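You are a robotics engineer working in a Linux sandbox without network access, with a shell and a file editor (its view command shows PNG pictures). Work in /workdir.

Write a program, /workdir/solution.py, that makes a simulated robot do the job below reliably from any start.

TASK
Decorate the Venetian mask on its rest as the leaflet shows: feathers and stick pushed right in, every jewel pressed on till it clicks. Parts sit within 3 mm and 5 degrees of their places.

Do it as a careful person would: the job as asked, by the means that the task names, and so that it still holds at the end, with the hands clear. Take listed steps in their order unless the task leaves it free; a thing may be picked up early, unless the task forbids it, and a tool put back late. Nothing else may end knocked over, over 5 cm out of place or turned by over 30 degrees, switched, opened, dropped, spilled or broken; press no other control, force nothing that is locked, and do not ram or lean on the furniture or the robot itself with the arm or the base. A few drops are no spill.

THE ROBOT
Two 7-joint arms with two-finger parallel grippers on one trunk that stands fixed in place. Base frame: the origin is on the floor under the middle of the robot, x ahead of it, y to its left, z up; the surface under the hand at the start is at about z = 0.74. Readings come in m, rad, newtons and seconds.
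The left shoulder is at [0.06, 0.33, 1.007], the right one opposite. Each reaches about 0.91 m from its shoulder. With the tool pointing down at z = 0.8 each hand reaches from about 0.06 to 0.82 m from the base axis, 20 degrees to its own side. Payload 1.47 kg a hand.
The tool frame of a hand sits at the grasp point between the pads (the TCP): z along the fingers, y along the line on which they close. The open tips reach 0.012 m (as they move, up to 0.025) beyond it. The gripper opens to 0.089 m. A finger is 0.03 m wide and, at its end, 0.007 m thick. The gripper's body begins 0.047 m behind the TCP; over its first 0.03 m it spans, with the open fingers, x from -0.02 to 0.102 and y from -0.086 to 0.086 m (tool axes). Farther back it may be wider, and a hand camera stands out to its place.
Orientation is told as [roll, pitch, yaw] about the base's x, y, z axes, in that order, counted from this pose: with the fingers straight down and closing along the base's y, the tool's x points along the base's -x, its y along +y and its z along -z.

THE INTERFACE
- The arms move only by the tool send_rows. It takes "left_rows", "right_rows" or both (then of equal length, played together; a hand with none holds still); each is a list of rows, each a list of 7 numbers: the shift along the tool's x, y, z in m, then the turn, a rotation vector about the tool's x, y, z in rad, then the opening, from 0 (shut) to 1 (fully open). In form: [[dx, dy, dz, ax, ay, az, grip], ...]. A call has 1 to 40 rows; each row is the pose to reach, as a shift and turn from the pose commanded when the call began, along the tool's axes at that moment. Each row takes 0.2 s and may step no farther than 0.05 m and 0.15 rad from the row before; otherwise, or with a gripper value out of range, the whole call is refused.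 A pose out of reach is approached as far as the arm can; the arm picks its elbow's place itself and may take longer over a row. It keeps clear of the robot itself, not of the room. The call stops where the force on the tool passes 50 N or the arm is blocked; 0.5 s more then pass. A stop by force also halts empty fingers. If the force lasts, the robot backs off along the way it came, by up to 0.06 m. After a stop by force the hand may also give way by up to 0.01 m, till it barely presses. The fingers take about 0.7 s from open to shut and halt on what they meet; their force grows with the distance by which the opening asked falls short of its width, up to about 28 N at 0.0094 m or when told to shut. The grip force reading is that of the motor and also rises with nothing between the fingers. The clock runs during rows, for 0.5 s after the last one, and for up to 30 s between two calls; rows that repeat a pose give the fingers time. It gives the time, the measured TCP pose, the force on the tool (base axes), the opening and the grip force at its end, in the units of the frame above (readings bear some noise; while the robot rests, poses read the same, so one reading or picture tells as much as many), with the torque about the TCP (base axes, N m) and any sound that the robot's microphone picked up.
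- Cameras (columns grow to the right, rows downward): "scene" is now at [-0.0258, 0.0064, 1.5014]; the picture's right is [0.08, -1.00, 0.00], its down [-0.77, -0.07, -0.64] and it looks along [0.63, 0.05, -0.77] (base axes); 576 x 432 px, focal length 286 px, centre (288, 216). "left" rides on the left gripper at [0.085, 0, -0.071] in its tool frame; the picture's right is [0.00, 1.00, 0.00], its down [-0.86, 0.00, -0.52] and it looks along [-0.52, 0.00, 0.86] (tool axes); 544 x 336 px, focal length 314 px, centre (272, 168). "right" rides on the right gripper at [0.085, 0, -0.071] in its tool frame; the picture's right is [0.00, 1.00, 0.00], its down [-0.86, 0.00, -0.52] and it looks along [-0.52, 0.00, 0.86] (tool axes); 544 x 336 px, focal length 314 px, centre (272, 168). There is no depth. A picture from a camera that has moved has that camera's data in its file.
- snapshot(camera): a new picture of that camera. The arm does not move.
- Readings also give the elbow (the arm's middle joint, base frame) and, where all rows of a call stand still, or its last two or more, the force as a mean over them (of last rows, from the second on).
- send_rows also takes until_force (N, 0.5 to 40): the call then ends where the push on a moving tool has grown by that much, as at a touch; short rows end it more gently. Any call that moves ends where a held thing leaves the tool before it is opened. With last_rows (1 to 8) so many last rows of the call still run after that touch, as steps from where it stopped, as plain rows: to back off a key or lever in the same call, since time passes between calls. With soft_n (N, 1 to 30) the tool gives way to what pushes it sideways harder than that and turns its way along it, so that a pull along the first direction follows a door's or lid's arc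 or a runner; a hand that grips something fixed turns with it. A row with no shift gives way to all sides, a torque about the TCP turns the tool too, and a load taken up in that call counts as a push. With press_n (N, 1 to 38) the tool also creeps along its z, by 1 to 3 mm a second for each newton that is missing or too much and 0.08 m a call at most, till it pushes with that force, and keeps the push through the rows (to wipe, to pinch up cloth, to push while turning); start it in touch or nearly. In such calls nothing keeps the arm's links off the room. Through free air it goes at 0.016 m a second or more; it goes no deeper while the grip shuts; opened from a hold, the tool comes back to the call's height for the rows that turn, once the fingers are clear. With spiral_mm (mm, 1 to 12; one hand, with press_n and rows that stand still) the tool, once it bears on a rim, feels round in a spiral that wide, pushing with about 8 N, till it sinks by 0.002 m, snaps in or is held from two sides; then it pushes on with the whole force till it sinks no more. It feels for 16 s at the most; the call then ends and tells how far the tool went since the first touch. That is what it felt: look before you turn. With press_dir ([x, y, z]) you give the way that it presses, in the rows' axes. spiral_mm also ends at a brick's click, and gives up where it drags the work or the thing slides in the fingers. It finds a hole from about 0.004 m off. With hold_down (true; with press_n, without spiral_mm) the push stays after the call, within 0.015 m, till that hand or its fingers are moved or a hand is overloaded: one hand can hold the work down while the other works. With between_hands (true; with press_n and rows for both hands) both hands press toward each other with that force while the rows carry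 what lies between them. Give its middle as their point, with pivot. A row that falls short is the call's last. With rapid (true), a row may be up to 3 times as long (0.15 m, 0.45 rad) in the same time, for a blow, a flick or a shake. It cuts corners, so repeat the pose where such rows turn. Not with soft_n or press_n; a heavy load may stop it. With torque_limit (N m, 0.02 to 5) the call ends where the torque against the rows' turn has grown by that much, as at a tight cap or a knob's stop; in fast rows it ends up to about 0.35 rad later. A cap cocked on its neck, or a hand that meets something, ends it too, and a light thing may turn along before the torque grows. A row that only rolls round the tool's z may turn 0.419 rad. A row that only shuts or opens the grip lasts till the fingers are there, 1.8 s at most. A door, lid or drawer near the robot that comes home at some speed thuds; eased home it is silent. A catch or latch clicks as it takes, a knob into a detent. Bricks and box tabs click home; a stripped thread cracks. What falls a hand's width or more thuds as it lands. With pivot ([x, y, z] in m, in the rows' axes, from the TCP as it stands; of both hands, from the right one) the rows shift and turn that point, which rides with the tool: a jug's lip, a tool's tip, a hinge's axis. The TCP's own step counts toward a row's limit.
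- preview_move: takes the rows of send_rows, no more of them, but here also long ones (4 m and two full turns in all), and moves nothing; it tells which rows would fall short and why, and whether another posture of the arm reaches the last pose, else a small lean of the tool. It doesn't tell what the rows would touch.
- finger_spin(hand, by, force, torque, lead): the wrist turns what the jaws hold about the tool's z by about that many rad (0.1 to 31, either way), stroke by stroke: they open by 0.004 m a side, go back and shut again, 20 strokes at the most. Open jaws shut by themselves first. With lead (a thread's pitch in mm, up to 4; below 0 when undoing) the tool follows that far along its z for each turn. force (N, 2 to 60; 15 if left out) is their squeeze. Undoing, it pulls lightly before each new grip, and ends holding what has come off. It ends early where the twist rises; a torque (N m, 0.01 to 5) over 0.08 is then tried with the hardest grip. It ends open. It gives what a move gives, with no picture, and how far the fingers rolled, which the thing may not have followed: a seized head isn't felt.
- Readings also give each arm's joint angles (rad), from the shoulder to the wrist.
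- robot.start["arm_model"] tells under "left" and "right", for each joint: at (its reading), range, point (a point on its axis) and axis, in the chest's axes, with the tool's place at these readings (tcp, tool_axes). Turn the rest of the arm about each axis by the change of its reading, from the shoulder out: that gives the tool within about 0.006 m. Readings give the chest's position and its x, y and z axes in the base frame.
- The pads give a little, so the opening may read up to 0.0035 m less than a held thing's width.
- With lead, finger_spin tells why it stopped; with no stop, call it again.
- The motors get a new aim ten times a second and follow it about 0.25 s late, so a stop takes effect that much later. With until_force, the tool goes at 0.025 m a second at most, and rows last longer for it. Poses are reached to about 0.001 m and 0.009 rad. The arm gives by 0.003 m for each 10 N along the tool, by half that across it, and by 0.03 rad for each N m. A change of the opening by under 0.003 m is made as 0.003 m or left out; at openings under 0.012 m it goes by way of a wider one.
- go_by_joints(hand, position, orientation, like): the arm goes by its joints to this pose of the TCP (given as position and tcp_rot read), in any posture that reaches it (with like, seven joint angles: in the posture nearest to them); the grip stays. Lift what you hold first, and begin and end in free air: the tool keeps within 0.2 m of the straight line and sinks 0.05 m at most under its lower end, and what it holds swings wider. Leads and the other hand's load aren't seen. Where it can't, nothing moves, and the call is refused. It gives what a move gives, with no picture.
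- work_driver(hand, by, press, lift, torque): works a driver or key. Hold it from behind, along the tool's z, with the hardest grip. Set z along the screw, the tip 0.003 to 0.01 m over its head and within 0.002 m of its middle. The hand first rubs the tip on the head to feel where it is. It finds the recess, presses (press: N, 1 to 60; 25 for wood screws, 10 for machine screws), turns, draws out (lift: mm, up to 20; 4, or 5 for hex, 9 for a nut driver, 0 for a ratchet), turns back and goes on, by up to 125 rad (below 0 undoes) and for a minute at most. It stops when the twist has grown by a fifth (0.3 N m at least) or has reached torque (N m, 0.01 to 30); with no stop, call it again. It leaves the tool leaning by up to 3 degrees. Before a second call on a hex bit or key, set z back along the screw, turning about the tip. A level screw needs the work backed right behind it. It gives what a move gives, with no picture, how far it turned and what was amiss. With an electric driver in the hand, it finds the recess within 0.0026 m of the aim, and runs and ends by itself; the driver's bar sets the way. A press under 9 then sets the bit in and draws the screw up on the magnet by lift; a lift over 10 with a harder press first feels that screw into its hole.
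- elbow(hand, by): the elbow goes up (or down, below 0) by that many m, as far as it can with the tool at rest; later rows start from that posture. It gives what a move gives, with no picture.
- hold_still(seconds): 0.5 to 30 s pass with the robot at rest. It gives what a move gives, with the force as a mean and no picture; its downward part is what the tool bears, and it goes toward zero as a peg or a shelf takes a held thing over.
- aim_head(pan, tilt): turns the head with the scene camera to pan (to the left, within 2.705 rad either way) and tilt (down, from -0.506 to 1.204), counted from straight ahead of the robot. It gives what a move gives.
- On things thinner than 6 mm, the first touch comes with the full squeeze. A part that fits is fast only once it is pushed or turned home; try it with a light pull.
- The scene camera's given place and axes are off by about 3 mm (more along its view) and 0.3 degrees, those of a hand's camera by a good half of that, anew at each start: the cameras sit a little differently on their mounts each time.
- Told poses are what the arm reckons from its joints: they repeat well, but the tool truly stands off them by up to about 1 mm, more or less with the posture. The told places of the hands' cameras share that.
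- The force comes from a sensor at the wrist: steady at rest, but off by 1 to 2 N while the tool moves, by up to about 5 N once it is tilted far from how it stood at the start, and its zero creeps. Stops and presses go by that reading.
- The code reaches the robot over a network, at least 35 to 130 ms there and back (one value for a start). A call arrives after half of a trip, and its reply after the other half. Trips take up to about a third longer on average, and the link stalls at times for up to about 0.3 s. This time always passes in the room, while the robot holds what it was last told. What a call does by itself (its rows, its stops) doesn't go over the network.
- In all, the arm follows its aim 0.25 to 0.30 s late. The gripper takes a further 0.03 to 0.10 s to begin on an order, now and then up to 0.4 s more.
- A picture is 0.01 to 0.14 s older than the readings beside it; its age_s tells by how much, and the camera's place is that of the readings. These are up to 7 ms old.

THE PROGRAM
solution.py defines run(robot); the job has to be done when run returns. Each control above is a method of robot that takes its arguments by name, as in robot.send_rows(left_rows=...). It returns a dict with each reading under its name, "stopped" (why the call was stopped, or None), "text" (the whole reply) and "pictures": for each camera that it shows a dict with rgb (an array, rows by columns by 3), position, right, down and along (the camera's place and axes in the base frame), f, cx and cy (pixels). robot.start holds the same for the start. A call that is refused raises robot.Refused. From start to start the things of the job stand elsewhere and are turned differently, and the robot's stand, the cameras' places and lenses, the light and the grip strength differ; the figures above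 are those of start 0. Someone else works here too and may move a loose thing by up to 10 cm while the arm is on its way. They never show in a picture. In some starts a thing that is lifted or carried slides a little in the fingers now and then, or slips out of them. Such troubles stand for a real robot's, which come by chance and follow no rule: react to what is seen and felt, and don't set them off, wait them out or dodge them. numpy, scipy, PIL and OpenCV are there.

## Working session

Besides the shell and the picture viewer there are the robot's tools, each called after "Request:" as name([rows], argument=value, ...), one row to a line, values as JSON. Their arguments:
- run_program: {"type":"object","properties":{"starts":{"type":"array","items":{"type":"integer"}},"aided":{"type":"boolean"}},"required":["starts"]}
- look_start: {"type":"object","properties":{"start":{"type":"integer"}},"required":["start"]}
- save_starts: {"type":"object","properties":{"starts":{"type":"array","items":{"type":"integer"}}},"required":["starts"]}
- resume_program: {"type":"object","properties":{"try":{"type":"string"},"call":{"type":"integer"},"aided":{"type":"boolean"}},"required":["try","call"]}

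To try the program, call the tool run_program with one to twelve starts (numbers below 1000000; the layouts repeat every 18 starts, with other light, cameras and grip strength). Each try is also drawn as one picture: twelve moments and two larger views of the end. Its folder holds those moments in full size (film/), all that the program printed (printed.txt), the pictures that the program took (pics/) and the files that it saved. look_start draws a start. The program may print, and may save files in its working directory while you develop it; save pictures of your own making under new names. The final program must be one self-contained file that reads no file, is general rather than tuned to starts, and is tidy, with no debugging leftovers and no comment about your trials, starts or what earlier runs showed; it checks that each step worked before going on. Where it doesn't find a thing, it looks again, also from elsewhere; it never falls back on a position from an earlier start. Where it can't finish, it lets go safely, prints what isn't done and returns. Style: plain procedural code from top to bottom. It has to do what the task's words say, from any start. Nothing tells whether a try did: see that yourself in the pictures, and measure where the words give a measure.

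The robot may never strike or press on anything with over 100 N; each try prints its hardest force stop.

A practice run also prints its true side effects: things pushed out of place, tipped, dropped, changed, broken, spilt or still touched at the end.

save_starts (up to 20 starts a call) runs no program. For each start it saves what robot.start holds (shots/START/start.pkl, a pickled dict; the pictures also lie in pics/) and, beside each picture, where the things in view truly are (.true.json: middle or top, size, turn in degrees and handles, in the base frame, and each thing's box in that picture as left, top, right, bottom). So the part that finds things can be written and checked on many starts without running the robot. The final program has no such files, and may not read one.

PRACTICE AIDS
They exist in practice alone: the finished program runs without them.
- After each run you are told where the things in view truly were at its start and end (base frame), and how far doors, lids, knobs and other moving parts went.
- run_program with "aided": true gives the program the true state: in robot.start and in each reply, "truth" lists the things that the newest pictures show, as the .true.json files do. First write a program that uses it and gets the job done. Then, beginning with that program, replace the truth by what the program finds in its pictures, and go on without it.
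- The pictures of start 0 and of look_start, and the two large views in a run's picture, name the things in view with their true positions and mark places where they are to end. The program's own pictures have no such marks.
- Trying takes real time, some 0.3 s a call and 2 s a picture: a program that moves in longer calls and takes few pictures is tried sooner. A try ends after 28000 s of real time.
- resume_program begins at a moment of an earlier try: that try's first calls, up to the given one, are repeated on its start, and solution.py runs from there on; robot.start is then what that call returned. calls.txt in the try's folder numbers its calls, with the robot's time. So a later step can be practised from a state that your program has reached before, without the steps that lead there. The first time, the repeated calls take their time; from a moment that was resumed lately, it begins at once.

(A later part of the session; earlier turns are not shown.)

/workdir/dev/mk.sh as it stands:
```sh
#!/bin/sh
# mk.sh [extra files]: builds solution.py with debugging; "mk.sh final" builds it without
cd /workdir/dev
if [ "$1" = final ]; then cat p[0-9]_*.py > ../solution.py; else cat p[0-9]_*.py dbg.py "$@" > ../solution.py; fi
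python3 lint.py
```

```bash
cd /workdir/dev; ./mk.sh final; cat p1_kit.py p2_motion.py
```

```text
1724 lines
"""Decorates the Venetian mask in the leaflet's order: stick and feathers, crown and brows,
frills and petal, then the jewels.

Every part is found by its colour and outline, first in the head camera and then in a hand
camera. The hand cameras are calibrated on the mask itself. Poses are 4 x 4 matrices in metres.
"""
from contextlib import suppress

import cv2
import numpy as np
from numpy.linalg import inv, norm
from scipy.spatial.transform import Rotation

MM = 0.001
DEG = np.pi / 180
UP = np.array([0.0, 0.0, 1.0])


class Trouble(Exception):
    """A step did not work out."""


class OutOfReach(Trouble):
    """An arm fell short of a pose."""


class NotFound(Trouble):
    """A thing is nowhere to be had in the work area."""


# ---------------------------------------------------------------- geometry

def pose(at=(0, 0, 0), yaw=0.0, pitch=0.0, roll=0.0):
    T = np.eye(4)
    T[:3, :3] = Rotation.from_euler('xyz', [roll, pitch, yaw]).as_matrix()
    T[:3, 3] = at
    return T


def twist(x):
    """The pose for a shift x[:3] and a rotation vector x[3:6]."""
    T = np.eye(4)
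    T[:3, :3] = cv2.Rodrigues(np.array(x[3:6], float))[0]
    T[:3, 3] = x[:3]
    return T


def untwist(T):
    return np.r_[T[:3, 3], Rotation.from_matrix(T[:3, :3]).as_rotvec()]


def shifted(T, by):
    T = T.copy()
    T[:3, 3] += by
    return T


def raised(T, by):
    return shifted(T, UP * by)


def apply(T, points):
    return np.asarray(points) @ T[:3, :3].T + T[:3, 3]


def unit(v):
    return v / (norm(v, axis=-1, keepdims=True) + 1e-12)


def wrap(angle):
    return (angle + np.pi) % (2 * np.pi) - np.pi


def yaw_of(T):
    return np.arctan2(T[1, 0], T[0, 0])


def tilt_of(T):
    return np.arccos(np.clip(T[2, 2], -1, 1))


def ramp(x, zero, one):
    return np.clip((x - zero) / (one - zero), 0, 1)


def outline(text, mirror=False):
    """A polygon from 'x,y' pairs in mm; with mirror, the text gives its left half."""
    points = np.array([pair.split(',') for pair in text.split()], float) * MM
    return np.vstack([points, points[-2:0:-1] * [1, -1]]) if mirror else points


def circle(centre, radius, count=12):
    angle = np.arange(count) * 2 * np.pi / count
    return np.asarray(centre) + radius * np.c_[np.cos(angle), np.sin(angle)]


# ---------------------------------------------------------------- the kit
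# The mask's frame lies in the middle of its top face: x toward the feathers, y to the left.

BOARD_Z, TABLE_Z = -26 * MM, -37 * MM
BOARD = outline('-189,-420 151,-420 151,420 -189,420')
CARD = 4 * MM

RIM = """56.6,0 56.6,4 61.6,4 61,14.1 60.3,18.4 57.4,28.2 53.7,36.8 51.7,39.8 46.8,36.5 42.4,43
    47.4,46.4 40.2,54.9 32.4,61.9 30.4,65 29.5,67.3 29.1,71.2 29,86.3 28.1,91.8 25.4,103 22.8,110.4
    19.3,118.2 12.8,130.1 -3.3,122 -9.6,119.1 -14.7,117.4 -26.6,114 -33.2,111.3 """
FACE = outline(RIM + """-30.7,106.7 -36.2,103.2 -42,98.6 -48,92.4 -51.6,86 -56.8,74.4 -60,63.1
    -60.3,55.8 -57.3,40.4 -56.2,29.7 -56.3,22.2 -57.6,15.6 -59.5,10.7 -62.4,5 -66.2,0""", True)
MASK = outline(RIM + """-45.2,102.8 -53.7,93.5 -61.2,77.4 -65.6,59 -61.4,23.5 -66.3,8.7
    -73.8,0""", True)
EYE = outline("""-14.3,89.6 -12.5,73.4 -12.5,67.1 -14.1,53.8 -15.3,48 -18.6,38 -22.7,30.7 -25.9,26.7
    -30.6,22.4 -39.1,17.4 -42,26.6 -43,31.8 -43.1,41.6 -41.4,52.3 -38.1,61.8 -32.5,71.7 -29.3,76.1
    -24.4,81.6""")
CROWN = outline("""101.7,0 96.4,4.5 88.1,10.7 83.3,13.9 80.3,15.2 77.7,16 69.6,16.4 73.1,20.9
    75.2,24.6 78.7,33.9 68.5,36.1 65.3,36.1 58.9,34.8 62.4,40.5 63.7,44.1 65.6,51.8 58.2,53.2
    55.2,53.3 45.9,51.1 50.2,59.1 53.7,69.8 46.7,69 43,68 34.8,64.6 27.5,50.2 23.4,42.8 17.9,33.6
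    13.9,28.2 9.6,23.1 0.6,14.2 -7.3,7.7 -17.3,0""", True)
PETAL = outline("""68.2,0 57,10 49.3,16.3 45.9,18.5 41.6,20.4 35.5,22.2 31,23 25.7,23.1 19.3,21.8
    15.8,20.5 9.5,17.2 -2.1,9.6 -13.4,0""", True)
BROW = outline("""37.7,125.8 35,124.4 31.9,122.1 29.2,119.3 24.9,113.7 21.6,122.5 19.4,126.5
    14,133.6 12.4,123 11.7,115.1 11.5,91.9 10.1,74.9 7.3,59.2 3.4,46.8 -0.5,38.3 -7,28.4 -14.2,20.7
    -19.2,15.8 -27.5,9.4 -40,1.4 -38,0.9 -18.2,0.9 -0.1,14.9 4.3,19.2 12.5,28.1 18.4,36.3 24.8,47.4
    32,62.1 40.8,77.2 35.6,76.4 31.8,74.4 41.5,92.8 43,97.2 45.8,108.7 39.9,106.6 37.6,105.4
    32.1,101 35.2,108.7 36.4,113.7""")
FRILL = outline("""-16.9,131.2 -24,124.4 -26,121.6 -28.2,115.5 -31.3,120 -36,124.4 -44.2,128.1
    -46.2,118.2 -46.4,113.5 -45.7,107.4 -50.8,109.4 -54.9,110.1 -61,109.6 -65.1,108.6 -62.4,98.6
    -58.5,91.2 -64.1,89.7 -66.4,88.3 -72.1,83 -65,74.6 -61.1,71.9 -53.2,68 -44.7,77.9 -37.5,85.8
    -30,92.7 -24.1,97 -11.2,104 -10.7,112.4 -11.1,118 -12.3,121.8""")

# A feather's or the stick's frame lies in the end that goes in, with x along it.
QUILL = outline('1.2,4 45,4 45,-4 1.2,-4')
VANE = outline("""44,0 44,1.5 50,4.8 56,7.4 64,10 74,12.4 85,13.9 96,14.5 106,14.3 116,13.3 126,11.2
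    134,8.6 140,5.8 143.8,2.9 145.2,0""", True)
FERRULE = outline('0.5,4.5 26,4.5 26,-4.5 0.5,-4.5')
SHAFT = outline('26,4.5 135.5,4.5 135.5,-4.5 26,-4.5')
BALL = circle((145 * MM, 0), np.array([10, 7]) * MM)  # As it looks from over the shaft.

# The tops of the pegs.
PEGS = {name: np.array(top) * MM for name, top in {
    'upper middle': (46.8, 0, 14), 'lower middle': (18.8, 0, 14),
    'left crown': (36.8, 38, 10), 'right crown': (36.8, -38, 10),
    'left inner brow': (10.8, 42, 10), 'right inner brow': (10.8, -42, 10),
    'left outer brow': (22.8, 91, 10), 'right outer brow': (22.8, -91, 10),
    'left cheek': (-38.2, 98, 10), 'right cheek': (-38.2, -98, 10),
    'left short': (-52.2, 82, 6), 'right short': (-52.2, -82, 6)}.items()}

# The middle of each socket's mouth, with x pointing out of it.
SOCKETS = {
    'purple feather': pose(np.array([58.8, 49.25, -11.1]) * MM, 33.75 * DEG),
    'orange feather': pose(np.array([73.8, 0, -11.1]) * MM, 0),
    'teal feather': pose(np.array([58.8, -49.25, -11.1]) * MM, -33.75 * DEG),
    'stick': pose(np.array([-58.0, -104.7, -11.6]) * MM, -147.9 * DEG)}

# Flat parts, drawn where they belong: colour, outline, pegs, layer, and the grip (x, y, heading,
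# width). The grips put one pad along an edge and the other on a point opposite its middle.
FLATS = {
    'crown': ('purple', CROWN, ['upper middle', 'lower middle', 'left crown', 'right crown'], 1,
              (57, 49.5, 62, 53.8)),
    'left brow': ('yellow', BROW, ['left inner brow', 'left outer brow'], 1, (28.6, 105, 89.5, 34)),
    'right brow': ('yellow', BROW * [1, -1], ['right inner brow', 'right outer brow'], 1,
                   (28.6, -105, -89.5, 34)),
    'left frill': ('pink', FRILL, ['left cheek', 'left short'], 1, (-51.9, 96.3, 46.5, 36.3)),
    'right frill': ('pink', FRILL * [1, -1], ['right cheek', 'right short'], 1,
                    (-51.9, -96.3, -46.5, 36.3)),
    'petal': ('pink', PETAL, ['upper middle', 'lower middle'], 2, (28.3, 0, 180, 46.2))}

# What the cameras look for: layers of (colour, height, thickness, outline, holes).
SHAPES = {'mask': [('white', 0, 0, FACE, [EYE, EYE * [1, -1]])],
          'stick': [('purple', 0, 0, SHAFT, []), ('quill', 1.5 * MM, 3 * MM, FERRULE, []),
                    ('quill', 0, 0, BALL, [])]}
SHAPES.update({name: [(colour, 0, CARD, edge, [circle(PEGS[peg][:2], 2.4 * MM) for peg in pegs])]
               for name, (colour, edge, pegs, _, _) in FLATS.items()})
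SHAPES.update({colour + ' feather': [(colour, 0, 0, VANE, []), ('quill', 4 * MM, 8 * MM, QUILL, [])]
               for colour in ('purple', 'orange', 'teal')})

# The jewel for each peg, and the heading at which the fingers have room there.
JEWELS = {'upper middle': ('pearl', 180), 'lower middle': ('red', 180),
          'right crown': ('green', -90), 'left crown': ('green', 90),
          'right outer brow': ('blue', -120), 'right inner brow': ('blue', -135),
          'left inner brow': ('blue', 135), 'left outer brow': ('blue', 120),
          'right cheek': ('teal', -90), 'left cheek': ('teal', 90)}


# ---------------------------------------------------------------- the arms

DOWN = np.diag([-1.0, 1.0, -1.0, 1.0])
SIDE = {'left': 1, 'right': -1}
OTHER = {'left': 'right', 'right': 'left'}
WIDE = 88.8 * MM
MOUNT = pose((0.085, 0, -0.071), 90 * DEG, 0, -0.5434)
EASY_POSTURE = [0.0, 0.3, 0.5, 1.9, -0.2, 1.1, 0.0]

state = {}
arms = {'left': {}, 'right': {}}


def tip_length(opening):
    """How far the fingertips, which swing on links, reach beyond the TCP."""
    return np.sqrt(0.055 ** 2 - (0.0355 - (WIDE - opening) / 2) ** 2) - 0.030


def tool(tips, heading, lean=0.0, opening=0.0):
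    """The tool's pose with its fingertips at a point. The camera looks along the heading,
    and a lean over 0 tips the wrist that way."""
    return pose(tips, heading, lean) @ DOWN @ pose((0, 0, -tip_length(opening)))


def angles(T):
    return Rotation.from_matrix((T @ DOWN)[:3, :3]).as_euler('xyz')


def from_shoulder(hand, point):
    """Level distance and bearing of a point from that arm's shoulder."""
    dx, dy = point[0] - 0.06, point[1] - 0.33 * SIDE[hand]
    return np.hypot(dx, dy), np.arctan2(dy, dx)


def wrist_room(hand, T):
    """How far the wrist stays from the end of its turn at this pose."""
    return abs(wrap(angles(T)[2] - from_shoulder(hand, T[:3, 3])[1]))


def read(reply):
    state['reply'] = reply
    if any(sound in str(reply.get('heard')) for sound in ('snap', 'click')):
        state['clicked'] = True
    for hand, arm in arms.items():
        roll, pitch, yaw = reply[hand + '_tcp_rot']
        arm['at'] = pose(reply[hand + '_position'] + arm['offset'], yaw, pitch, roll) @ DOWN
        arm['force'] = np.array(reply[hand + '_contact_force'])
        arm['opening'] = reply[hand + '_opening']
        arm['joints'] = np.array(reply[hand + '_joint angles'])


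def track_aim(hand, asked, stopped):
    """Rows count from the commanded pose, which is not told. It lies close to the measured pose,
    but for the way by which the arm gives under a load."""
    arm = arms[hand]
    load = max(0.0, norm(arm['force']) - 1)
    slack = 0.3 * MM if stopped else 0.6 * MM + 1.2 * MM * load
    gap = np.clip((asked[:3, 3] - arm['at'][:3, 3]) * (1 if load else 0.7), -slack, slack)
    turn = untwist(inv(arm['at']) @ asked)[3:]
    turn *= min(0.9, (0.005 + 0.002 * load) / (norm(turn) + 1e-9))
    arm['aim'] = shifted(arm['at'] @ twist(np.r_[0, 0, 0, turn]), gap)


def between(hand, A, B, yaw, step):
    """Poses from A to B, turning the way round that the wrist allows; also the yaw reached."""
    a, b = angles(A), angles(B)
    a[2] = yaw
    b[2] = yaw + wrap(b[2] - yaw)
    way = B[:3, 3] - A[:3, 3]
    middle = from_shoulder(hand, B[:3, 3])[1] + SIDE[hand] * np.pi
    if abs(b[2] - middle) > np.pi + (0.6 if abs(b[2] - a[2]) < 0.3 else 0.15):
        b[2] = middle + wrap(b[2] - middle)
    count = int(max(norm(way) / step, norm(b - a) / min(0.13, 12 * step))) + 1
    shares = np.arange(1, count + 1) / count
    return [pose(A[:3, 3] + way * s, *(a + (b - a) * s)[::-1]) @ DOWN for s in shares], b[2]


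def move(hand, *targets, opening=None, step=35 * MM, rest=0, **options):
    """Moves through the targets; tells whether a touch ended the move."""
    arm = arms[hand]
    if opening is not None:
        arm['grip'] = float(np.clip(opening / WIDE, 0, 1))
    poses, yaw = [], arm['yaw']
    for A, B in zip((arm['aim'],) + targets, targets or (arm['aim'],)):
        more, yaw = between(hand, A, B, yaw, step)
        poses += more
    poses += poses[-1:] * rest
    for first in range(0, len(poses), 40):
        part = poses[first:first + 40]
        rows = [untwist(inv(arm['aim']) @ T).tolist() + [arm['grip']] for T in part]
        reply = state['robot'].send_rows(**{hand + '_rows': rows}, **options)
        read(reply)
        track_aim(hand, part[-1], bool(reply['stopped']) or 'press_n' in options)
        note_yaw(hand)
        empty = 'left the tool' in str(reply['stopped']) or not holds(hand)
        if arm['taken'] is not None and empty:
            arm['taken'] = None
            raise Trouble('it slipped out of the fingers')
        if reply['stopped'] and options:
            return True
        if reply['stopped']:
            raise Trouble(reply['stopped'])
        off = untwist(inv(arm['at']) @ part[-1])
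        if not options and (norm(off[:3]) > 10 * MM or norm(off[3:]) > 0.06):
            arm['strained'] = True
            raise OutOfReach(f'the {hand} arm fell short')
    return False


def holds(hand):
    return arms[hand]['opening'] > arms[hand]['grip'] * WIDE + 1.5 * MM


def note_yaw(hand):
    """Keeps the tool's yaw unwrapped, going by the last joint."""
    arm = arms[hand]
    about = from_shoulder(hand, arm['at'][:3, 3])[1] + SIDE[hand] * (np.pi + arm['joints'][6])
    arm['yaw'] = about + wrap(angles(arm['aim'])[2] - about)


def set_grip(hand, opening):
    move(hand, opening=opening, rest=1)


def feel(hand, *targets, force=2.5, step=1.2 * MM):
    """Moves slowly; tells whether something was touched."""
    return move(hand, *targets, step=step, until_force=force)


def approach(hand, T, opening=None):
    """Moves through what should be free air, ready to stop."""
    if move(hand, T, opening=opening, step=5 * MM, rest=1, until_force=5):
        raise Trouble(f'the {hand} hand met something')


def above(T):
    return raised(T, max(0.0, state['safe z'] - T[2, 3]))


def travel(hand, T, opening=None):
    """Goes to a pose at a height that clears the mask. The hand turns well in front of the leaflet,
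    and carries things over the board rather than over the table's edge."""
    def within(P, least=-1.0, most=1.0):
        x = (inv(state['board']) @ P)[0, 3]
        return shifted(above(P), state['board'][:3, 0] * (np.clip(x, least, most) - x))

    park(OTHER[hand])
    state['hand'], now = hand, arms[hand]['aim']
    rise = state['safe z'] - now[2, 3]
    if rise > 2 * MM:
        halfway = raised(now, rise / 2)
        now = above(now) if arms[hand]['taken'] is None else within(now, least=-150 * MM)
        move(hand, halfway, now, step=12 * MM)
    turns = abs(wrap(angles(T)[2] - angles(now)[2])) > 20 * DEG or wrist_room(hand, T) < 30 * DEG
    way = [within(P, most=40 * MM) for P in (now, T) if turns]
    move(hand, *way, above(T), opening=opening, rest=1)
    if T[2, 3] < state['safe z']:
        approach(hand, T)


def is_wound(hand):
    """Whether an arm's joints have drifted so far that it is inexact or cannot go on."""
    return arms[hand]['strained'] or max(abs(arms[hand]['joints'][[0, 2, 4]])) > 2.1


def park(hand):
    """Takes a hand out of the way, and unwinds its arm there."""
    arm = arms[hand]
    T = tool((0.30, 0.60 * SIDE[hand], 0.98), 110 * DEG * SIDE[hand])
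    if norm(arm['at'][:3, 3] - T[:3, 3]) < 0.02:
        return
    with suppress(OutOfReach):
        move(hand, raised(arm['aim'], max(0.0, 0.90 - arm['aim'][2, 3])), T)
    if is_wound(hand):
        read(state['robot'].go_by_joints(hand=hand, position=(T[:3, 3] - arm['offset']).tolist(),
                                         orientation=angles(T).tolist(), like=EASY_POSTURE))
        arm.update(aim=arm['at'], strained=False)
        note_yaw(hand)


def begin(robot):
    state.clear()
    state.update({'robot': robot, 'safe z': 0.86, 'mask': pose((0.5, 0, 0.74 - TABLE_Z)),
                  'mask known': False, 'calibrated': False, 'work': list(SHAPES['mask']),
                  'done': [], 'homes': {}, 'overviews': {}, 'on peg': None, 'clicked': False,
                  'gains': {camera: np.ones(3) for camera in ('scene', 'left', 'right')}})
    for arm in arms.values():
        arm.update(offset=np.zeros(3), grip=1.0, mount=MOUNT, taken=None, strained=False)
    read(robot.start)
    for hand, arm in arms.items():
        arm['aim'] = arm['at']
        note_yaw(hand)
```

```bash
cd /workdir/dev; cat p7_jewels.py p8_run.py
```

```text
# ---------------------------------------------------------------- jewels

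RIGHTING_HEADING = 95 * DEG
RIGHTING_LEAN = -25 * DEG


def loose_jewels(view, on_mask=False):
    """Spots in a picture that may be loose jewels, either beside the mask or on it."""
    level = state['board'][2, 3] + JEWEL_MIDDLE + (CARD if on_mask else (BOARD_Z + TABLE_Z) / 2)
    area = pose(onto(view, view['middle'], level), yaw_of(state['board']))
    size = view['at'][2, 3] - level
    work = [np.float32(project(view, edge)) for edge in outlines()[1:]]
    spots = []
    for point, amounts in spot_jewels(view, area, (0.6 * size, 1.1 * size)):
        pixel = project(view, point)
        point = onto(view, pixel, floor_under(point) + JEWEL_MIDDLE)
        x, y, z = apply(inv(state['board']), point)
        if on_mask:
            loose = z > 0 and all(norm(point - other) > 11 * MM for other in jewels_on_pegs())
        else:
            loose = all(cv2.pointPolygonTest(edge, pixel, True) < -2 for edge in work)
        if loose and -0.24 < x < 0.19 and abs(y) < 0.46:
            spots.append((point, amounts))
    return spots


def promise(amounts, colour):
    """How much a spot looks like the wanted jewel. One that shows no stone may be any of them."""
    stone = max(amounts[c] for c in STONES)
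    if stone < 0.06:
        return (amounts['gold'] + amounts['pearl']) if colour == 'pearl' else amounts['gold'] / 20
    return stone if colour != 'pearl' and amounts[colour] > stone / 2 else 0


def jewel_picture(hand, point):
    """A picture in which the mask counts as hiding a jewel that lies lower."""
    view = picture(hand)
    for T, edge in surfaces()[1:]:
        if T[2, 3] > point[2] + 12 * MM:
            cover(view, rim(T, edge), False)
    return view


def viewpoints(hand, point):
    """Two poses from which a hand sees a point from either side. They are turned round it where
    the arm would not reach them, and after failed attempts."""
    wanted = np.pi + 0.7 * np.sin(2 * (state['attempt'] // 2))

    def pair(heading):
        return [above(pose(point, heading) @ tool(np.array([45, 80 * side, 50]) * MM, 0))
                for side in (1, -1)]

    def cost(heading):
        far = np.array([from_shoulder(hand, T[:3, 3])[0] for T in pair(heading)])
        return abs(heading - wanted) + 100 * norm(far - np.clip(far, NEAREST, REACH))

    heading = min(wanted + np.arange(-90, 91, 10) * DEG, key=cost)
    return sorted(pair(heading), key=lambda T: norm((T - arms[hand]['at'])[:3, 3]))


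def look_at_jewel(hand, point):
    """Pictures a jewel from two sides; gives its colour, its pose and the pictures."""
    views = []
    for T in viewpoints(hand, point):
        go_to_look(hand, T)
        views.append(jewel_picture(hand, point))
    near = [spot for spot, _ in spot_jewels(views[0], pose(point), (15 * MM, 15 * MM))
            if norm(spot - point) < 25 * MM]
    levels = state['board'][2, 3] + JEWEL_MIDDLE + np.array([BOARD_Z, TABLE_Z])
    for guess in sorted(near, key=lambda spot: norm(spot - point))[:1] + [point]:
        for level in (point[2], *levels[abs(levels - point[2]) > 3 * MM]):
            colour, J = make_out_jewel(views, onto(views[0], project(views[0], guess), level))
            if colour and all(norm(J[:3, 3] - other) > 9 * MM for other in jewels_on_pegs()):
                return colour, J, views
    return None, J, views


def obstacles(views, J):
    """Points that the fingers have to keep clear of: edges, pegs and other jewels."""
    others = jewels_on_pegs() + [spot for view in views for spot, _ in loose_jewels(view)]
    tops = ([(other + UP * 6 * MM, 8 * MM) for other in others]
            + [(apply(state['mask'], top), 2.5 * MM) for top in PEGS.values()])
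    rings = [np.insert(circle(top[:2], radius), 2, top[2], axis=1) for top, radius in tops
             if norm((top - J[:3, 3])[:2]) > radius + 3 * MM]
    return np.vstack(outlines() + rings)


def jewel_grip(J, colour, heading, ahead, lean):
    """The tool's pose that has a jewel's collar so far ahead of the middle of the pads, and the
    lowest corner of the fingers just over the floor."""
    collar = apply(J, (0, 0, -2.5 * MM))
    height = collar[2] - floor_under(J[:3, 3]) - MM
    depth = (height + ahead * np.sin(lean) - 15 * MM * abs(np.sin(lean))) / np.cos(lean)
    return pose(collar, heading, lean) @ tool((-ahead, 0, -depth), 0, 0, jewel_width(colour))


def take_jewel(hand, colour, J, views, choices, lean=0.0):
    """Grips a jewel in the best of the (heading, ahead, cost) choices for which the fingers have
    room, but not as in a grip that has just failed; gives its pose in the tool's frame."""
    width, points = jewel_width(colour), obstacles(views, J)
    heights = points[:, 2] - floor_under(J[:3, 3])
    around, overhead = points[heights > 2 * MM], points[heights > 22 * MM]

    def room(G, points):
        x, y, z = apply(inv(G), points).T
        over_tips = (tip_length(width) - z) / MM
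        finger = np.interp(over_tips, (6.5, 8, 26, 30), (7.5, 13.5, 13.5, 22)) * MM
        return np.maximum(abs(x) - 15 * MM, abs(y) - width / 2 - 3.5 * MM - finger).min(initial=1)

    def worth(choice):
        heading, ahead, cost = choice
        G = jewel_grip(J, colour, heading, ahead, lean)
        failures = sum(np.cos(heading - h) > 0.9 and abs(ahead) <= abs(a)
                       for h, a in state['bad grips'])
        awkward = wrist_room(hand, G) < 20 * DEG
        return 2 * min(room(G, around), 3 * MM) - cost - MM * awkward - 5 * MM * failures

    margin = (1 - 1.5 * state['searches']) * MM
    choices = [c for c in choices if room(jewel_grip(J, colour, *c[:2], lean), overhead) > margin]
    if not choices:
        raise NotFound('a jewel lies under an edge of the mask')
    heading, ahead, _ = max(choices, key=worth)
    travel(hand, raised(jewel_grip(J, colour, heading, ahead, lean), 24 * MM), width + 24 * MM)
    tipped = is_tipped(J)
    views = views + [jewel_picture(hand, J[:3, 3])]
    J, share = refine_jewel(views, colour, J, (2, 2, 10 * tipped, 10 * tipped))
    state['bad grips'].append((heading, ahead))
    if share < 0.2:
        raise Trouble('the jewel has been moved')
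    G = raised(jewel_grip(J, colour, heading, ahead, lean), -2.5 * MM)
    held = inv(take(hand, G, width, 3.5 * MM, width, (1 if tipped else 2) * MM)) @ J
    held[1, 3] = 0
    state['bad grips'].pop()
    away = [way for way in (J[:3, 3] - overhead) * [1, 1, 0] if norm(way) < width / 2 + 3 * MM]
    if away:  # Lifted here, it could catch on an edge.
        move(hand, shifted(arms[hand]['aim'], unit(sum(away)) * 10 * MM), step=3 * MM)
    return held


def free_spot(hand):
    """A place on the board in front of the mask with room to lean the hand."""
    room_at = room_on_board(overview((-110, 90, 130), hand))
    places = np.array([[(x * MM, y * MM, BOARD_Z)
                        for x in range(-155, -119, 5) for y in range(-20, 260, 5)]])
    room = room_at(apply(state['board'], places + (0, 8 * MM, 0)))
    best = np.argmax(np.minimum(room, 32 * MM) - 0.02 * norm(places - (-0.145, 0.05, 0), axis=2))
    return state['board'] @ pose(places[0, best], RIGHTING_HEADING)


def base_heading(J):
    """The heading from a tipped jewel's stone to its base. Any will do if its axis is upright."""
    if np.sin(tilt_of(J)) < 0.3:
        return yaw_of(state['board']) + RIGHTING_HEADING
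    return np.arctan2(-J[1, 2], -J[0, 2])


def shift_jewel(hand, colour, J, views):
    """Sets a jewel down on a free spot, turned for righting; gives its new place."""
    spot, heading = free_spot(hand), base_heading(J)
    askew = 0.2 + 3.5 * np.sin(tilt_of(J))
    choices = [(heading + turn, ahead * MM, (askew * abs(np.sin(turn)) + 0.015 * ahead ** 2) * MM)
               for turn in np.arange(0, 360, 15) * DEG
               for ahead in (-14.5, -12, -9, -6, 0, 6, 9, 12, 14.5)]
    held = take_jewel(hand, colour, J, views, choices)
    J = arms[hand]['at'] @ held
    down = spot @ inv(pose((*J[:2, 3], floor_under(J[:3, 3])), base_heading(J))) @ arms[hand]['at']
    travel(hand, raised(down, 6 * MM))
    feel(hand, raised(down, -4 * MM))
    release(hand, 4 * MM)
    return spot[:3, 3] + UP * JEWEL_MIDDLE


def turn_jewel(hand, colour, J, views):
    """Rolls a tipped jewel a quarter turn by leaning the hand, so that it settles on its base."""
    heading = base_heading(J)
    held = take_jewel(hand, colour, J, views, [(heading, -6 * MM, 0)], RIGHTING_LEAN)
    at = arms[hand]['aim']
    collar = apply(at @ held, (0, 0, -2.5 * MM))
    way = [raised(pose(collar, heading, turn * DEG) @ inv(pose(collar, heading)) @ at, 19 * MM)
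           for turn in range(0, 91, 6)]
    move(hand, *way, step=12 * MM, rest=2)
    feel(hand, raised(way[-1], -12 * MM), step=MM)
    release(hand, 4 * MM, raised(way[-1], 10 * MM), above(way[4]))


def stand_up(hand, colour, J, views):
    """Stands a tipped jewel on its base with the left hand; gives its colour, pose and pictures."""
    heading = yaw_of(state['board']) + RIGHTING_HEADING
    for _ in range(4):
        colour, J, views = look_at_jewel('left', shift_jewel(hand, colour, J, views))
        hand = 'left'
        if colour and is_tipped(J) and np.cos(base_heading(J) - heading) > 0.9:
            turn_jewel(hand, colour, J, views)
            colour, J, views = look_at_jewel(hand, J[:3, 3])
        if not colour:
            raise Trouble('a jewel is not where it was set down')
        if not is_tipped(J):
            return colour, J, views
    raise Trouble('a jewel does not stay upright')


def find_jewel(peg):
    """Searches the work area for a peg's jewel, standing up tipped ones that may be it; gives the
    hand over it, its pose and the pictures."""
    colour, tried = JEWELS[peg][0], []
    for view in overviews((-160, 180)):
        strays = loose_jewels(view, True) if state['attempt'] else []
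        spots = sorted(loose_jewels(view), key=lambda spot: -promise(spot[1], colour))
        for point, amounts in strays + spots:
            if promise(amounts, colour) < 0.01 or any(norm(point - old) < 12 * MM for old in tried):
                continue
            hand = hand_for(point, apply(state['mask'], PEGS[peg]))
            if not is_handy(hand, point):
                hand = hand_for(point, reach=0)
            seen, J, views = look_at_jewel(hand, point)
            to_be_righted = seen is not None and is_tipped(J)
            if seen in (colour, None) or to_be_righted:
                forget(point, 11 * MM)
            if to_be_righted:
                hand, (seen, J, views) = 'left', stand_up(hand, seen, J, views)
            if seen == colour:
                return hand, J, views
            tried.append(point)
    raise NotFound('its jewel was not found')


def pick_jewel(peg):
    """Grips a peg's jewel with a hand that reaches the peg, at that edge of the pads which keeps
    them off its neighbours; gives the hand, and the jewel's place in the tool's frame."""
    colour = JEWELS[peg][0]
    hand, J, views = find_jewel(peg)
    if hand != hand_for(apply(state['mask'], PEGS[peg])):
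        point = J[:3, 3]
        if not is_handy(OTHER[hand], point):
            point = shift_jewel(hand, colour, J, views)
        hand = OTHER[hand]
        seen, J, views = look_at_jewel(hand, point)
        if seen != colour or is_tipped(J):
            raise Trouble('the jewel is not where it was seen')
    side = 1 if peg == 'upper middle' and 'lower middle' in state['done'] else -1
    choices = [(np.pi + turn, side * off * MM, abs(turn) * 0.3 * MM + (off - 7) * 0.4 * MM)
               for turn in np.arange(-180, 180, 15) * DEG for off in (7, 10, 12)]
    return hand, take_jewel(hand, colour, J, views, choices)[:3, 3]


def sweep_under_frill():
    """Wipes along the mask's rest with one fingertip, which brings out a jewel that has rolled
    under the left frill."""
    def beside(bearing, ahead=0):
        middle = state['mask'] @ pose((-10 * MM, 61 * MM, BOARD_Z + 5 * MM), bearing * DEG)
        corner = middle @ pose((58 * MM, ahead * MM, 0), 90 * DEG, 0, 47 * DEG)
        return corner @ tool((-15 * MM, WIDE / 2, 0), 0, 0, WIDE)

    way = [beside(115, -25), *map(beside, range(115, 171, 5)), beside(170, 20)]
    hover = way[0] @ pose((0, 0, -90 * MM))
    hand = 'right' if is_handy('right', hover[:3, 3]) else 'left'
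    travel(hand, hover, WIDE)
    approach(hand, raised(way[0], 4 * MM))
    feel(hand, raised(way[0], -5 * MM), step=MM)
    lift = (arms[hand]['at'] - way[0])[2, 3] + 1.8 * MM
    feel(hand, raised(way[0], lift))
    feel(hand, *[raised(T, lift) for T in way[1:]], force=5, step=3 * MM)
    out = arms[hand]['aim'] @ pose((0, 0, -45 * MM))
    move(hand, out, raised(out, 50 * MM), step=8 * MM)


def press(hand, force):
    """Presses straight down. The arm gives outward under such a load, so the command leans toward
    the shoulder."""
    start = arms[hand]['aim']
    way = -UP - 0.42 * pose(yaw=from_shoulder(hand, start[:3, 3])[1])[:3, 0]
    if not feel(hand, shifted(start, way * force * 1.1 * MM), force=force, step=1.5 * MM):
        move(hand, arms[hand]['at'], step=5 * MM)


def bring_jewel(peg):
    """Puts a jewel on its peg, and presses as hard as the grip bears."""
    hand, held = pick_jewel(peg)

    def on_peg(height, nudge=(0, 0)):
        top = state['mask'] @ pose(PEGS[peg], JEWELS[peg][1] * DEG)
        return top @ pose((*nudge, JEWEL_MIDDLE + height)) @ DOWN @ pose(-held)

    travel(hand, on_peg(16 * MM))
    state['clicked'] = False
    for nudge in NUDGES:
        follow_mask(picture(hand))
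        approach(hand, on_peg(3 * MM, nudge))
        feel(hand, on_peg(-8 * MM, nudge), force=3, step=MM)
        if arms[hand]['at'][2, 3] < on_peg(-1.5 * MM)[2, 3]:
            break
        move(hand, on_peg(16 * MM), step=6 * MM, rest=1)
    else:
        raise Trouble('the jewel does not find its peg')
    state['on peg'], arms[hand]['taken'] = peg, None
    press(hand, 28)
    release(hand, 2.5 * MM)


def set_jewel(peg):
    """Presses a jewel onto its peg till it clicks, if need be with the shut fingertips."""
    colour, heading = JEWELS[peg]
    try:
        if state['on peg'] != peg:
            bring_jewel(peg)
    except NotFound:
        with suppress(Trouble):
            sweep_under_frill()
        raise
    top = state['mask'] @ tool(PEGS[peg] + UP * jewel_rings(colour)[1][-1, 0], heading * DEG)
    hand = hand_for(top[:3, 3])
    for _ in range(3):
        if state['clicked']:
            return
        travel(hand, raised(top, 10 * MM), 0)
        touched = feel(hand, raised(top, -5 * MM))
        if not touched or not -2 * MM < (arms[hand]['at'] - top)[2, 3] < 5 * MM:
            state['on peg'] = None
            raise Trouble('the jewel is not on its peg')
        press(hand, 39)
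        height = (arms[hand]['at'] - top)[2, 3]
        move(hand, above(arms[hand]['aim']), step=8 * MM)
    if not state['clicked'] and height > MM:
        raise Trouble('the jewel did not click')


# ---------------------------------------------------------------- the job

STAGES = [('put in the', insert_rod, SOCKETS), ('lay on the', lay_flat, FLATS),
          ('set the jewel at the', set_jewel, JEWELS), ('push home the', push_home, SOCKETS)]


def persist(step, name):
    """Tries a step several times, letting go safely and looking anew after each failure; tells
    whether it worked."""
    state.update({'bad grips': [], 'searches': 0})
    for attempt in range(12):
        state['attempt'] = attempt
        try:
            let_go()
            if not state['mask known']:
                prepare()
            step(name)
            state['done'].append(name)
            return True
        except (Trouble, state['robot'].Refused) as trouble:
            print(f'{name}: {trouble}')
            hands = [arm['at'][:3, 3] for arm in arms.values()]
            state['ended at'] = min(hands, key=lambda at: at[2])
            state['overviews'].clear()
            state['searches'] += isinstance(trouble, NotFound)
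            if state['searches'] == 3:
                break
    return False


def run(robot):
    begin(robot)
    undone = []
    for words, step, names in STAGES:
        for _ in range(0 if undone else 2):  # A part may come free once the others are in place.
            names = [name for name in names if not persist(step, name)]
        undone += [f'{words} {name}' for name in names]
    with suppress(Trouble, robot.Refused):
        let_go()
        for hand in arms:
            park(hand)
    print('Not done: ' + '; '.join(undone) if undone else 'The mask is decorated.')
```

```bash
cd /workdir/dev; cat p5_find.py
```

```text
# ---------------------------------------------------------------- the mask and the work area

NEAREST, REACH = 0.16, 0.70

# Where the fingertips stand for the pictures of the work area, in the board's frame.
STANDS = [(85, 270, 190), (85, -270, 190), (70, 0, 190), (-125, 270, 120), (-125, 120, 120),
          (-125, -80, 120), (-125, -280, 120), (-10, 170, 150), (-10, -170, 150),
          (60, 430, 220), (60, -430, 220), (-90, 430, 220), (-90, -430, 220)]


def find_mask():
    for hand in arms:
        park(hand)
    for pan, tilt in ((0, 0.98), (0.4, 0.9), (-0.4, 0.9), (0, 0.7)):
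        read(state['robot'].aim_head(pan=pan, tilt=tilt))
        view = picture('scene')
        score, M = search(view, state['work'], pose((0.5, 0, state['mask'][2, 3])), (0.25, 0.35),
                          4 * MM, np.arange(-90, 91, 6) * DEG)
        if score > (0.6 if len(state['work']) == 1 else 0.4):
            M = fit_outline([view], state['work'], M, spread(10, 0.01, 0.01, 5), (3, 2))[0]
            state['mask'] = state['board'] = M
            return
    raise NotFound('the mask is not in sight')


def calibrate(hand):
    """Fits a hand camera's mount and the mask's pose to pictures from all sides and one touch."""
    M, side, views = state['mask'], SIDE[hand], []
    for heading, x, y, z in ((250, 0, 0, 70), (270, 0, 0, 70), (180, 0, -45, 70), (180, 0, 45, 70),
                             (90, 0, 0, 70), (20, 20, 0, 35)):
        travel(hand, M @ tool(np.array([x, y * side, z]) * MM, heading * side * DEG), WIDE)
        views.append(picture(hand))
        if len(views) == 1:
            yaws = np.arange(-8, 9, 2) * DEG
            score, M = search(views[0], state['work'], M, (0.03, 0.03), 2 * MM, yaws)
            if score < 0.4:
                raise Trouble('the mask is not where it was seen')
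            balance_white(views[0], M)
    bridge = M @ tool((-25 * MM, 0, 0), 20 * side * DEG)
    move(hand, raised(bridge, 25 * MM), opening=0, rest=4)
    approach(hand, raised(bridge, 8 * MM))
    if not feel(hand, raised(bridge, -12 * MM), step=MM):
        raise Trouble('the mask was not felt')
    M = raised(M, arms[hand]['at'][2, 3] - bridge[2, 3])
    M, share = fit_outline(views[1:], state['work'], M, spread(5, 0.1, 0.1, 2), (12, 8, 4, 2, 2),
                           spread(3, 3, 0.3, 0.3))
    if share < 0.75:
        raise Trouble('the pictures of the mask do not agree')
    arms[hand]['mount'] = inv(views[1]['tool']) @ views[1]['at']
    state['mask'] = state['board'] = pose(M[:3, 3], yaw_of(M))
    state['safe z'] = M[2, 3] + 58 * MM
    return M


def prepare():
    """Finds the mask. The first time, it also makes both hands agree on where it is."""
    find_mask()
    if state['calibrated']:
        hand = hand_for(state['mask'][:3, 3], reach=0)
        travel(hand, state['mask'] @ tool((0, 0, 90 * MM), np.pi), WIDE)
        state['board'] = follow_mask(picture(hand), ((6, (16, 8, 4, 2)),))
    else:
        by_left, by_right = calibrate('left'), calibrate('right')
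        yaw = (yaw_of(by_left) + yaw_of(by_right)) / 2
        state['mask'] = state['board'] = pose(by_right[:3, 3], yaw)
        gap, left = (by_right - by_left)[:3, 3], arms['left']
        left['offset'] = left['offset'] + gap
        left['at'], left['aim'] = shifted(left['at'], gap), shifted(left['aim'], gap)
    state.update({'calibrated': True, 'mask known': True})


def follow_mask(view, tries=((1, (4, 2, 2)), (6, (16, 8, 4, 2)), (1, (8, 6)))):
    """Brings the mask's pose up to date. It has some play on its rest, the board is loose, and the
    flat parts have play on their pegs."""
    for play, reaches in tries:
        loose = spread(play, 0.01, 0.01, play / 3)
        M, share = fit_outline([view], state['work'], state['mask'], loose, reaches)
        if share > 0.6:
            state['mask'] = M
            return M
    state['mask known'] = False
    raise Trouble('the mask is not where it was')


def go_to_look(hand, T):
    if is_wound(hand):
        park(hand)
    travel(hand, T, WIDE)


def overview(stand, hand=None):
    T = state['board'] @ tool(np.array(stand) * MM, np.pi, 0, WIDE)
    hand = hand or hand_for(T[:3, 3], reach=0.62)
    go_to_look(hand, T)
    return picture(hand)


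def overviews(guess):
    """Pictures of the work area: first those at hand, then new ones. These begin where the last
    attempt ended, or else near a guess in the board's frame."""
    yield from reversed(list(state['overviews'].values()))
    near = apply(inv(state['board']), state['ended at']) / MM if state['attempt'] else guess
    for stand in sorted(STANDS, key=lambda s: np.hypot(2 * (s[0] - 40 - near[0]), s[1] - near[1])):
        state['overviews'].pop(stand, None)
        state['overviews'][stand] = overview(stand)
        yield state['overviews'][stand]


def room_on_board(view):
    """Gives a function that tells how far rows of points lie from all that is not smooth wood."""
    area = state['board'] @ pose((*BOARD.mean(0), BOARD_Z))
    pixels = plan_view(view, area, np.ptp(BOARD, axis=0) / 2, 2 * MM)[1]
    rgb = sample(cv2.blur(view['rgb'], (3, 3)), pixels)
    hue, saturation, value = cv2.split(cv2.cvtColor(rgb, cv2.COLOR_RGB2HSV))
    usual = cv2.medianBlur(np.uint8(np.clip(value, 0, 255)), 11)
    bare = ((abs(hue - 32) < 12) & (abs(saturation - 0.39) < 0.24)
            & (abs(value - usual) < 0.09 * usual + 2) & (sample(view['clear'], pixels) > 0.99))
    room = cv2.distanceTransform(np.pad(np.uint8(bare), 1), cv2.DIST_L2, 5) * 2 * MM

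    def room_at(points):
        return sample(room, (apply(inv(state['board']), points)[..., :2] - BOARD[0]) / (2 * MM) + 1)

    return room_at


def forget(point, radius):
    """Blanks a place in the pictures at hand, since what they show there is out of date."""
    for view in state['overviews'].values():
        cover(view, np.insert(circle(point[:2], radius), 2, point[2], axis=1))


def stretch(hand, point):
    """How far an arm reaches out to a point; one that is too near the shoulder counts as far."""
    far = from_shoulder(hand, point)[0]
    return REACH + NEAREST - far if far < NEAREST + 0.01 else far


def is_handy(hand, point):
    return stretch(hand, point) < REACH - 0.05


def hand_for(*points, reach=REACH):
    """The hand at work if it reaches the points, else the one that reaches them better."""
    far = {hand: max(stretch(hand, point) for point in points) for hand in arms}
    return state['hand'] if far[state['hand']] < reach else min(far, key=far.get)


def take(hand, G, width, room, squeeze, lift=MM):
    """Lowers the open fingers round a thing and shuts them on it; gives the tool's pose."""
    arm = arms[hand]
    opening = width + 2 * room
    approach(hand, raised(G, 16 * MM), opening)
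    if feel(hand, G, step=1.6 * MM):
        if arm['at'][2, 3] > G[2, 3] + 3.5 * MM:
            raise Trouble('the fingers came down on something')
        move(hand, raised(arm['aim'], lift + tip_length(width) - tip_length(opening)))
    set_grip(hand, width - squeeze)
    if abs(arm['opening'] - width) > 3 * MM:
        set_grip(hand, opening)
        raise Trouble('the grip missed')
    arm['taken'] = arm['at']
    return arm['at']


def release(hand, room, *way_out):
    """Opens the fingers by so much a side and lifts them clear."""
    arms[hand]['taken'] = None
    set_grip(hand, arms[hand]['opening'] + 2 * room)
    move(hand, *way_out or [above(arms[hand]['aim'])], step=8 * MM, rest=1)


def let_go():
    """Puts what a hand holds back where it was taken, lifts the hands and unwinds the arms."""
    for hand, arm in arms.items():
        with suppress(OutOfReach):
            if arm['taken'] is not None:
                T = arm['taken']
                if norm(arm['at'][:2, 3] - T[:2, 3]) > 3 * MM:
                    travel(hand, above(T))
                feel(hand, T, step=2 * MM)
                release(hand, 3 * MM)
            elif arm['at'][2, 3] < state['safe z'] - 2 * MM:
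                move(hand, above(arm['aim']), step=8 * MM)
        if is_wound(hand) and arm['taken'] is None:
            park(hand)
```

```bash
cd /workdir; ls runs | tail -8; D=runs/034_start163; grep -n PRINT $D/log.txt | head -40; cat dev/dbg.py | head -80
```

```text
032_start176
032_start178
033_start172
034_start163
034_start164
034_start165
034_start177
034_start178
23:[73] PRINT plant 2: the fingers came down on something
331:[430] PRINT left crown: its jewel was not found
382:[551] PRINT right cheek: the right arm fell short
392:[578] PRINT left cheek: the right arm fell short
394:[585] PRINT left cheek: the right arm fell short
396:[592] PRINT left cheek: the right arm fell short
398:[599] PRINT left cheek: the right arm fell short
471:[679] PRINT The mask is decorated.

import pickle as _pk, time as _time, traceback as _tb
np.set_printoptions(precision=1, suppress=True, linewidth=200)
_log = {'f': None, 'calls': 0, 'meta': {}, 'depth': 0, 'name': '', 'truth': [], 'M0': None}
def log(*a):
    if _log['f'] is None: _log['f'] = open('log.txt', 'w')
    _log['f'].write(f"[{_log['calls']}] " + ' '.join(str(x) for x in a) + '\n'); _log['f'].flush()
def _six(T): return np.r_[T[:3, 3] * 1e3, Rotation.from_matrix(T[:3, :3]).as_euler('xyz') / DEG]
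def _s(v): return '(' + ' '.join(f'{x:.1f}' for x in v) + ')'
def _rel(T): return _s(_six(inv(state['board']) @ T if 'board' in state else T))
def _tell(*names):
    for t in _log['truth']:
        if 'yaw' in t and any(n in t['name'] for n in names) and 'board' in state:
            log('      truth', t['name'], _s((t['centre'] - state['board'][:3, 3]) * 1e3), t['yaw'], t['tilt'])
class Spy:
    def __init__(s, r): s._r = r; s.start = r.start; s.Refused = r.Refused
    def __getattr__(s, n):
        f = getattr(s._r, n)
        def g(**k):
            _log['calls'] += 1
            r = f(**k)
            if n == 'send_rows':
                h = 'left' if 'left_rows' in k else 'right'
                extra = [l[:150] for l in r['text'].split('\n') if not l.startswith(('left', 'right', 'chest', 'head', 't:', 'stopped in row'))]
                st = r['stopped'] or ''
                if extra or st or k.get('until_force', 5) != 5:
                    log('    mv', h[0], k.get('until_force', ''), _s((r[h + '_position'] + arms[h]['offset'] - state['board'][:3, 3]) * 1e3) if 'board' in state else '', 'F', _s(r[h + '_contact_force']), 'w', round(r[h + '_opening'] * 1e3, 1), 'T' if 'as much as was asked' in st else st[:140], *extra)
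            if n == 'go_by_joints': log('    JOINTS', k['hand'], _s(arms[k['hand']]['joints']), _s(r[k['hand'] + '_joint angles']), r['stopped'], 'dt', round(r['t'] - state['reply']['t'], 1))
            if n == 'snapshot':
                if 'heard' in r['text']: log('HEARD in snapshot', r['text'])
                c = k['camera']; _log['truth'] = r.get('truth', [])
                d = {a: b for a, b in state['reply'].items() if a.startswith(('left_', 'right_'))}
                d.update(pic={a: b for a, b in r['pictures'][c].items() if a != 'rgb'}, cam=c, gains=state['gains'][c].copy(), mount=arms[c]['mount'] if c in arms else None,
                         truth=_log['truth'], name=_log['name'], where=[f.name for f in _tb.extract_stack()[:-2] if f.name != 'w'][-1], **{a: state.get(a) for a in ('mask', 'board')}, done=list(state['done']), offsets={h: arms[h]['offset'] for h in arms})
                _log['meta'][_log['calls']] = d; cv2.imwrite(f"v{_log['calls']:03d}.png", np.uint8(r['pictures'][c]['rgb'])[..., ::-1])
            return r
        return g
def _trace(name, show):
    f = globals()[name]
    def w(*a, **k):
        r = f(*a, **k); show(r, *a, **k); return r
    globals()[name] = w
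def _nm(shape): return next((n for n, s in SHAPES.items() if s is shape), 'work')
def _key(): n = _log['name']; return JEWELS[n][0] + (' s' if JEWELS[n][0] == 'pearl' else ' j') if n in JEWELS else n.replace(' brow', ' yellow').replace(' frill', ' pink')
def _near(J):
    L = [t for t in _log['truth'] if 'jewel' in t['name'] or 'stud' in t['name']]
    if not L: return ''
    t = min(L, key=lambda t: norm(t['centre'] - J[:3, 3])); return f"err {_s((J[:3, 3] - t['centre']) * 1e3)} {t['name'][:5]} T{t['tilt']}"
_trace('search', lambda r, v, sh, *a: log('  search', _nm(sh), f'{r[0]:.2f}', _rel(r[1])))
_trace('fit_outline', lambda r, v, sh, *a: log('  fit', _nm(sh), len(v), f'{r[1]:.2f}', _rel(r[0])))
_trace('refine_jewel', lambda r, v, c, T, *a: log('  jewel', c, len(v), f'{r[1]:.2f}', _s(apply(inv(state['board']), r[0][:3, 3]) * 1e3), 'moved', _s((r[0] - T)[:3, 3] * 1e3), 'tilt', round(tilt_of(r[0]) / DEG), 'az', round(np.arctan2(r[0][1, 2], r[0][0, 2]) / DEG), _near(r[0])))
_trace('take', lambda r, h, G, w, *a: log('  take', h, _rel(r @ DOWN), 'off', _s((r - G)[:3, 3] * 1e3), 'w', round(w * 1e3, 1), round(arms[h]['opening'] * 1e3, 1), state['reply'][h + '_grasp_force']))
_trace('sight', lambda r, h, n, held: (log('  SIGHT', n, _s(_six(inv(held) @ r))), _tell(_key(), 'card mask')))
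_trace('check_part', lambda r, h, n: (log('  CHECK', n, _s(np.r_[r[1][:3] * 1e3, r[1][3:] / DEG])), _tell(_key(), 'card mask')))
_trace('calibrate', lambda r, h: log('  CAL', h, _s(_six(state['mask'])), _s(_six(inv(MOUNT) @ arms[h]['mount']))))
_persist = persist
def persist(step, name):
    _log['name'] = name; log('STEP', name, 't', state['reply'].get('t'), 'cpu', round(_time.process_time()))
    if step is push_home and name == 'purple feather':
        picture('scene'); log('BEFORE PUSH'); _tell('feather', 'stick', 'card mask', 'board')
    _log['meta'][name + '2' * (step is push_home)] = _pk.dumps((_log['calls'], {k: v for k, v in state.items() if k not in ('robot', 'overviews', 'reply')}, arms))
    if state['reply'].get('t', 0) > _log.get('limit', 2200) and step is not push_home: return True
    ok = True if state['done'].count(name) > (step is push_home) else _persist(step, name)
    if not ok: print('FAILED', name)
    return ok or (step in (set_jewel, lay_flat) and 'dropped' in _log)
_print = print
def print(*a): log('PRINT', *a); _print(*[str(x)[:90] for x in a])
_run = run
def run(robot):
    try:
        _run(Spy(robot))
        if 'truth' in robot.start:
            _log['name'] = 'end'; picture('scene'); _tell('feather', 'stick', 'card mask')
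    except Exception:
        log(_tb.format_exc()); raise
    finally:
        _pk.dump(_log['meta'], open('meta.pk', 'wb'))
```

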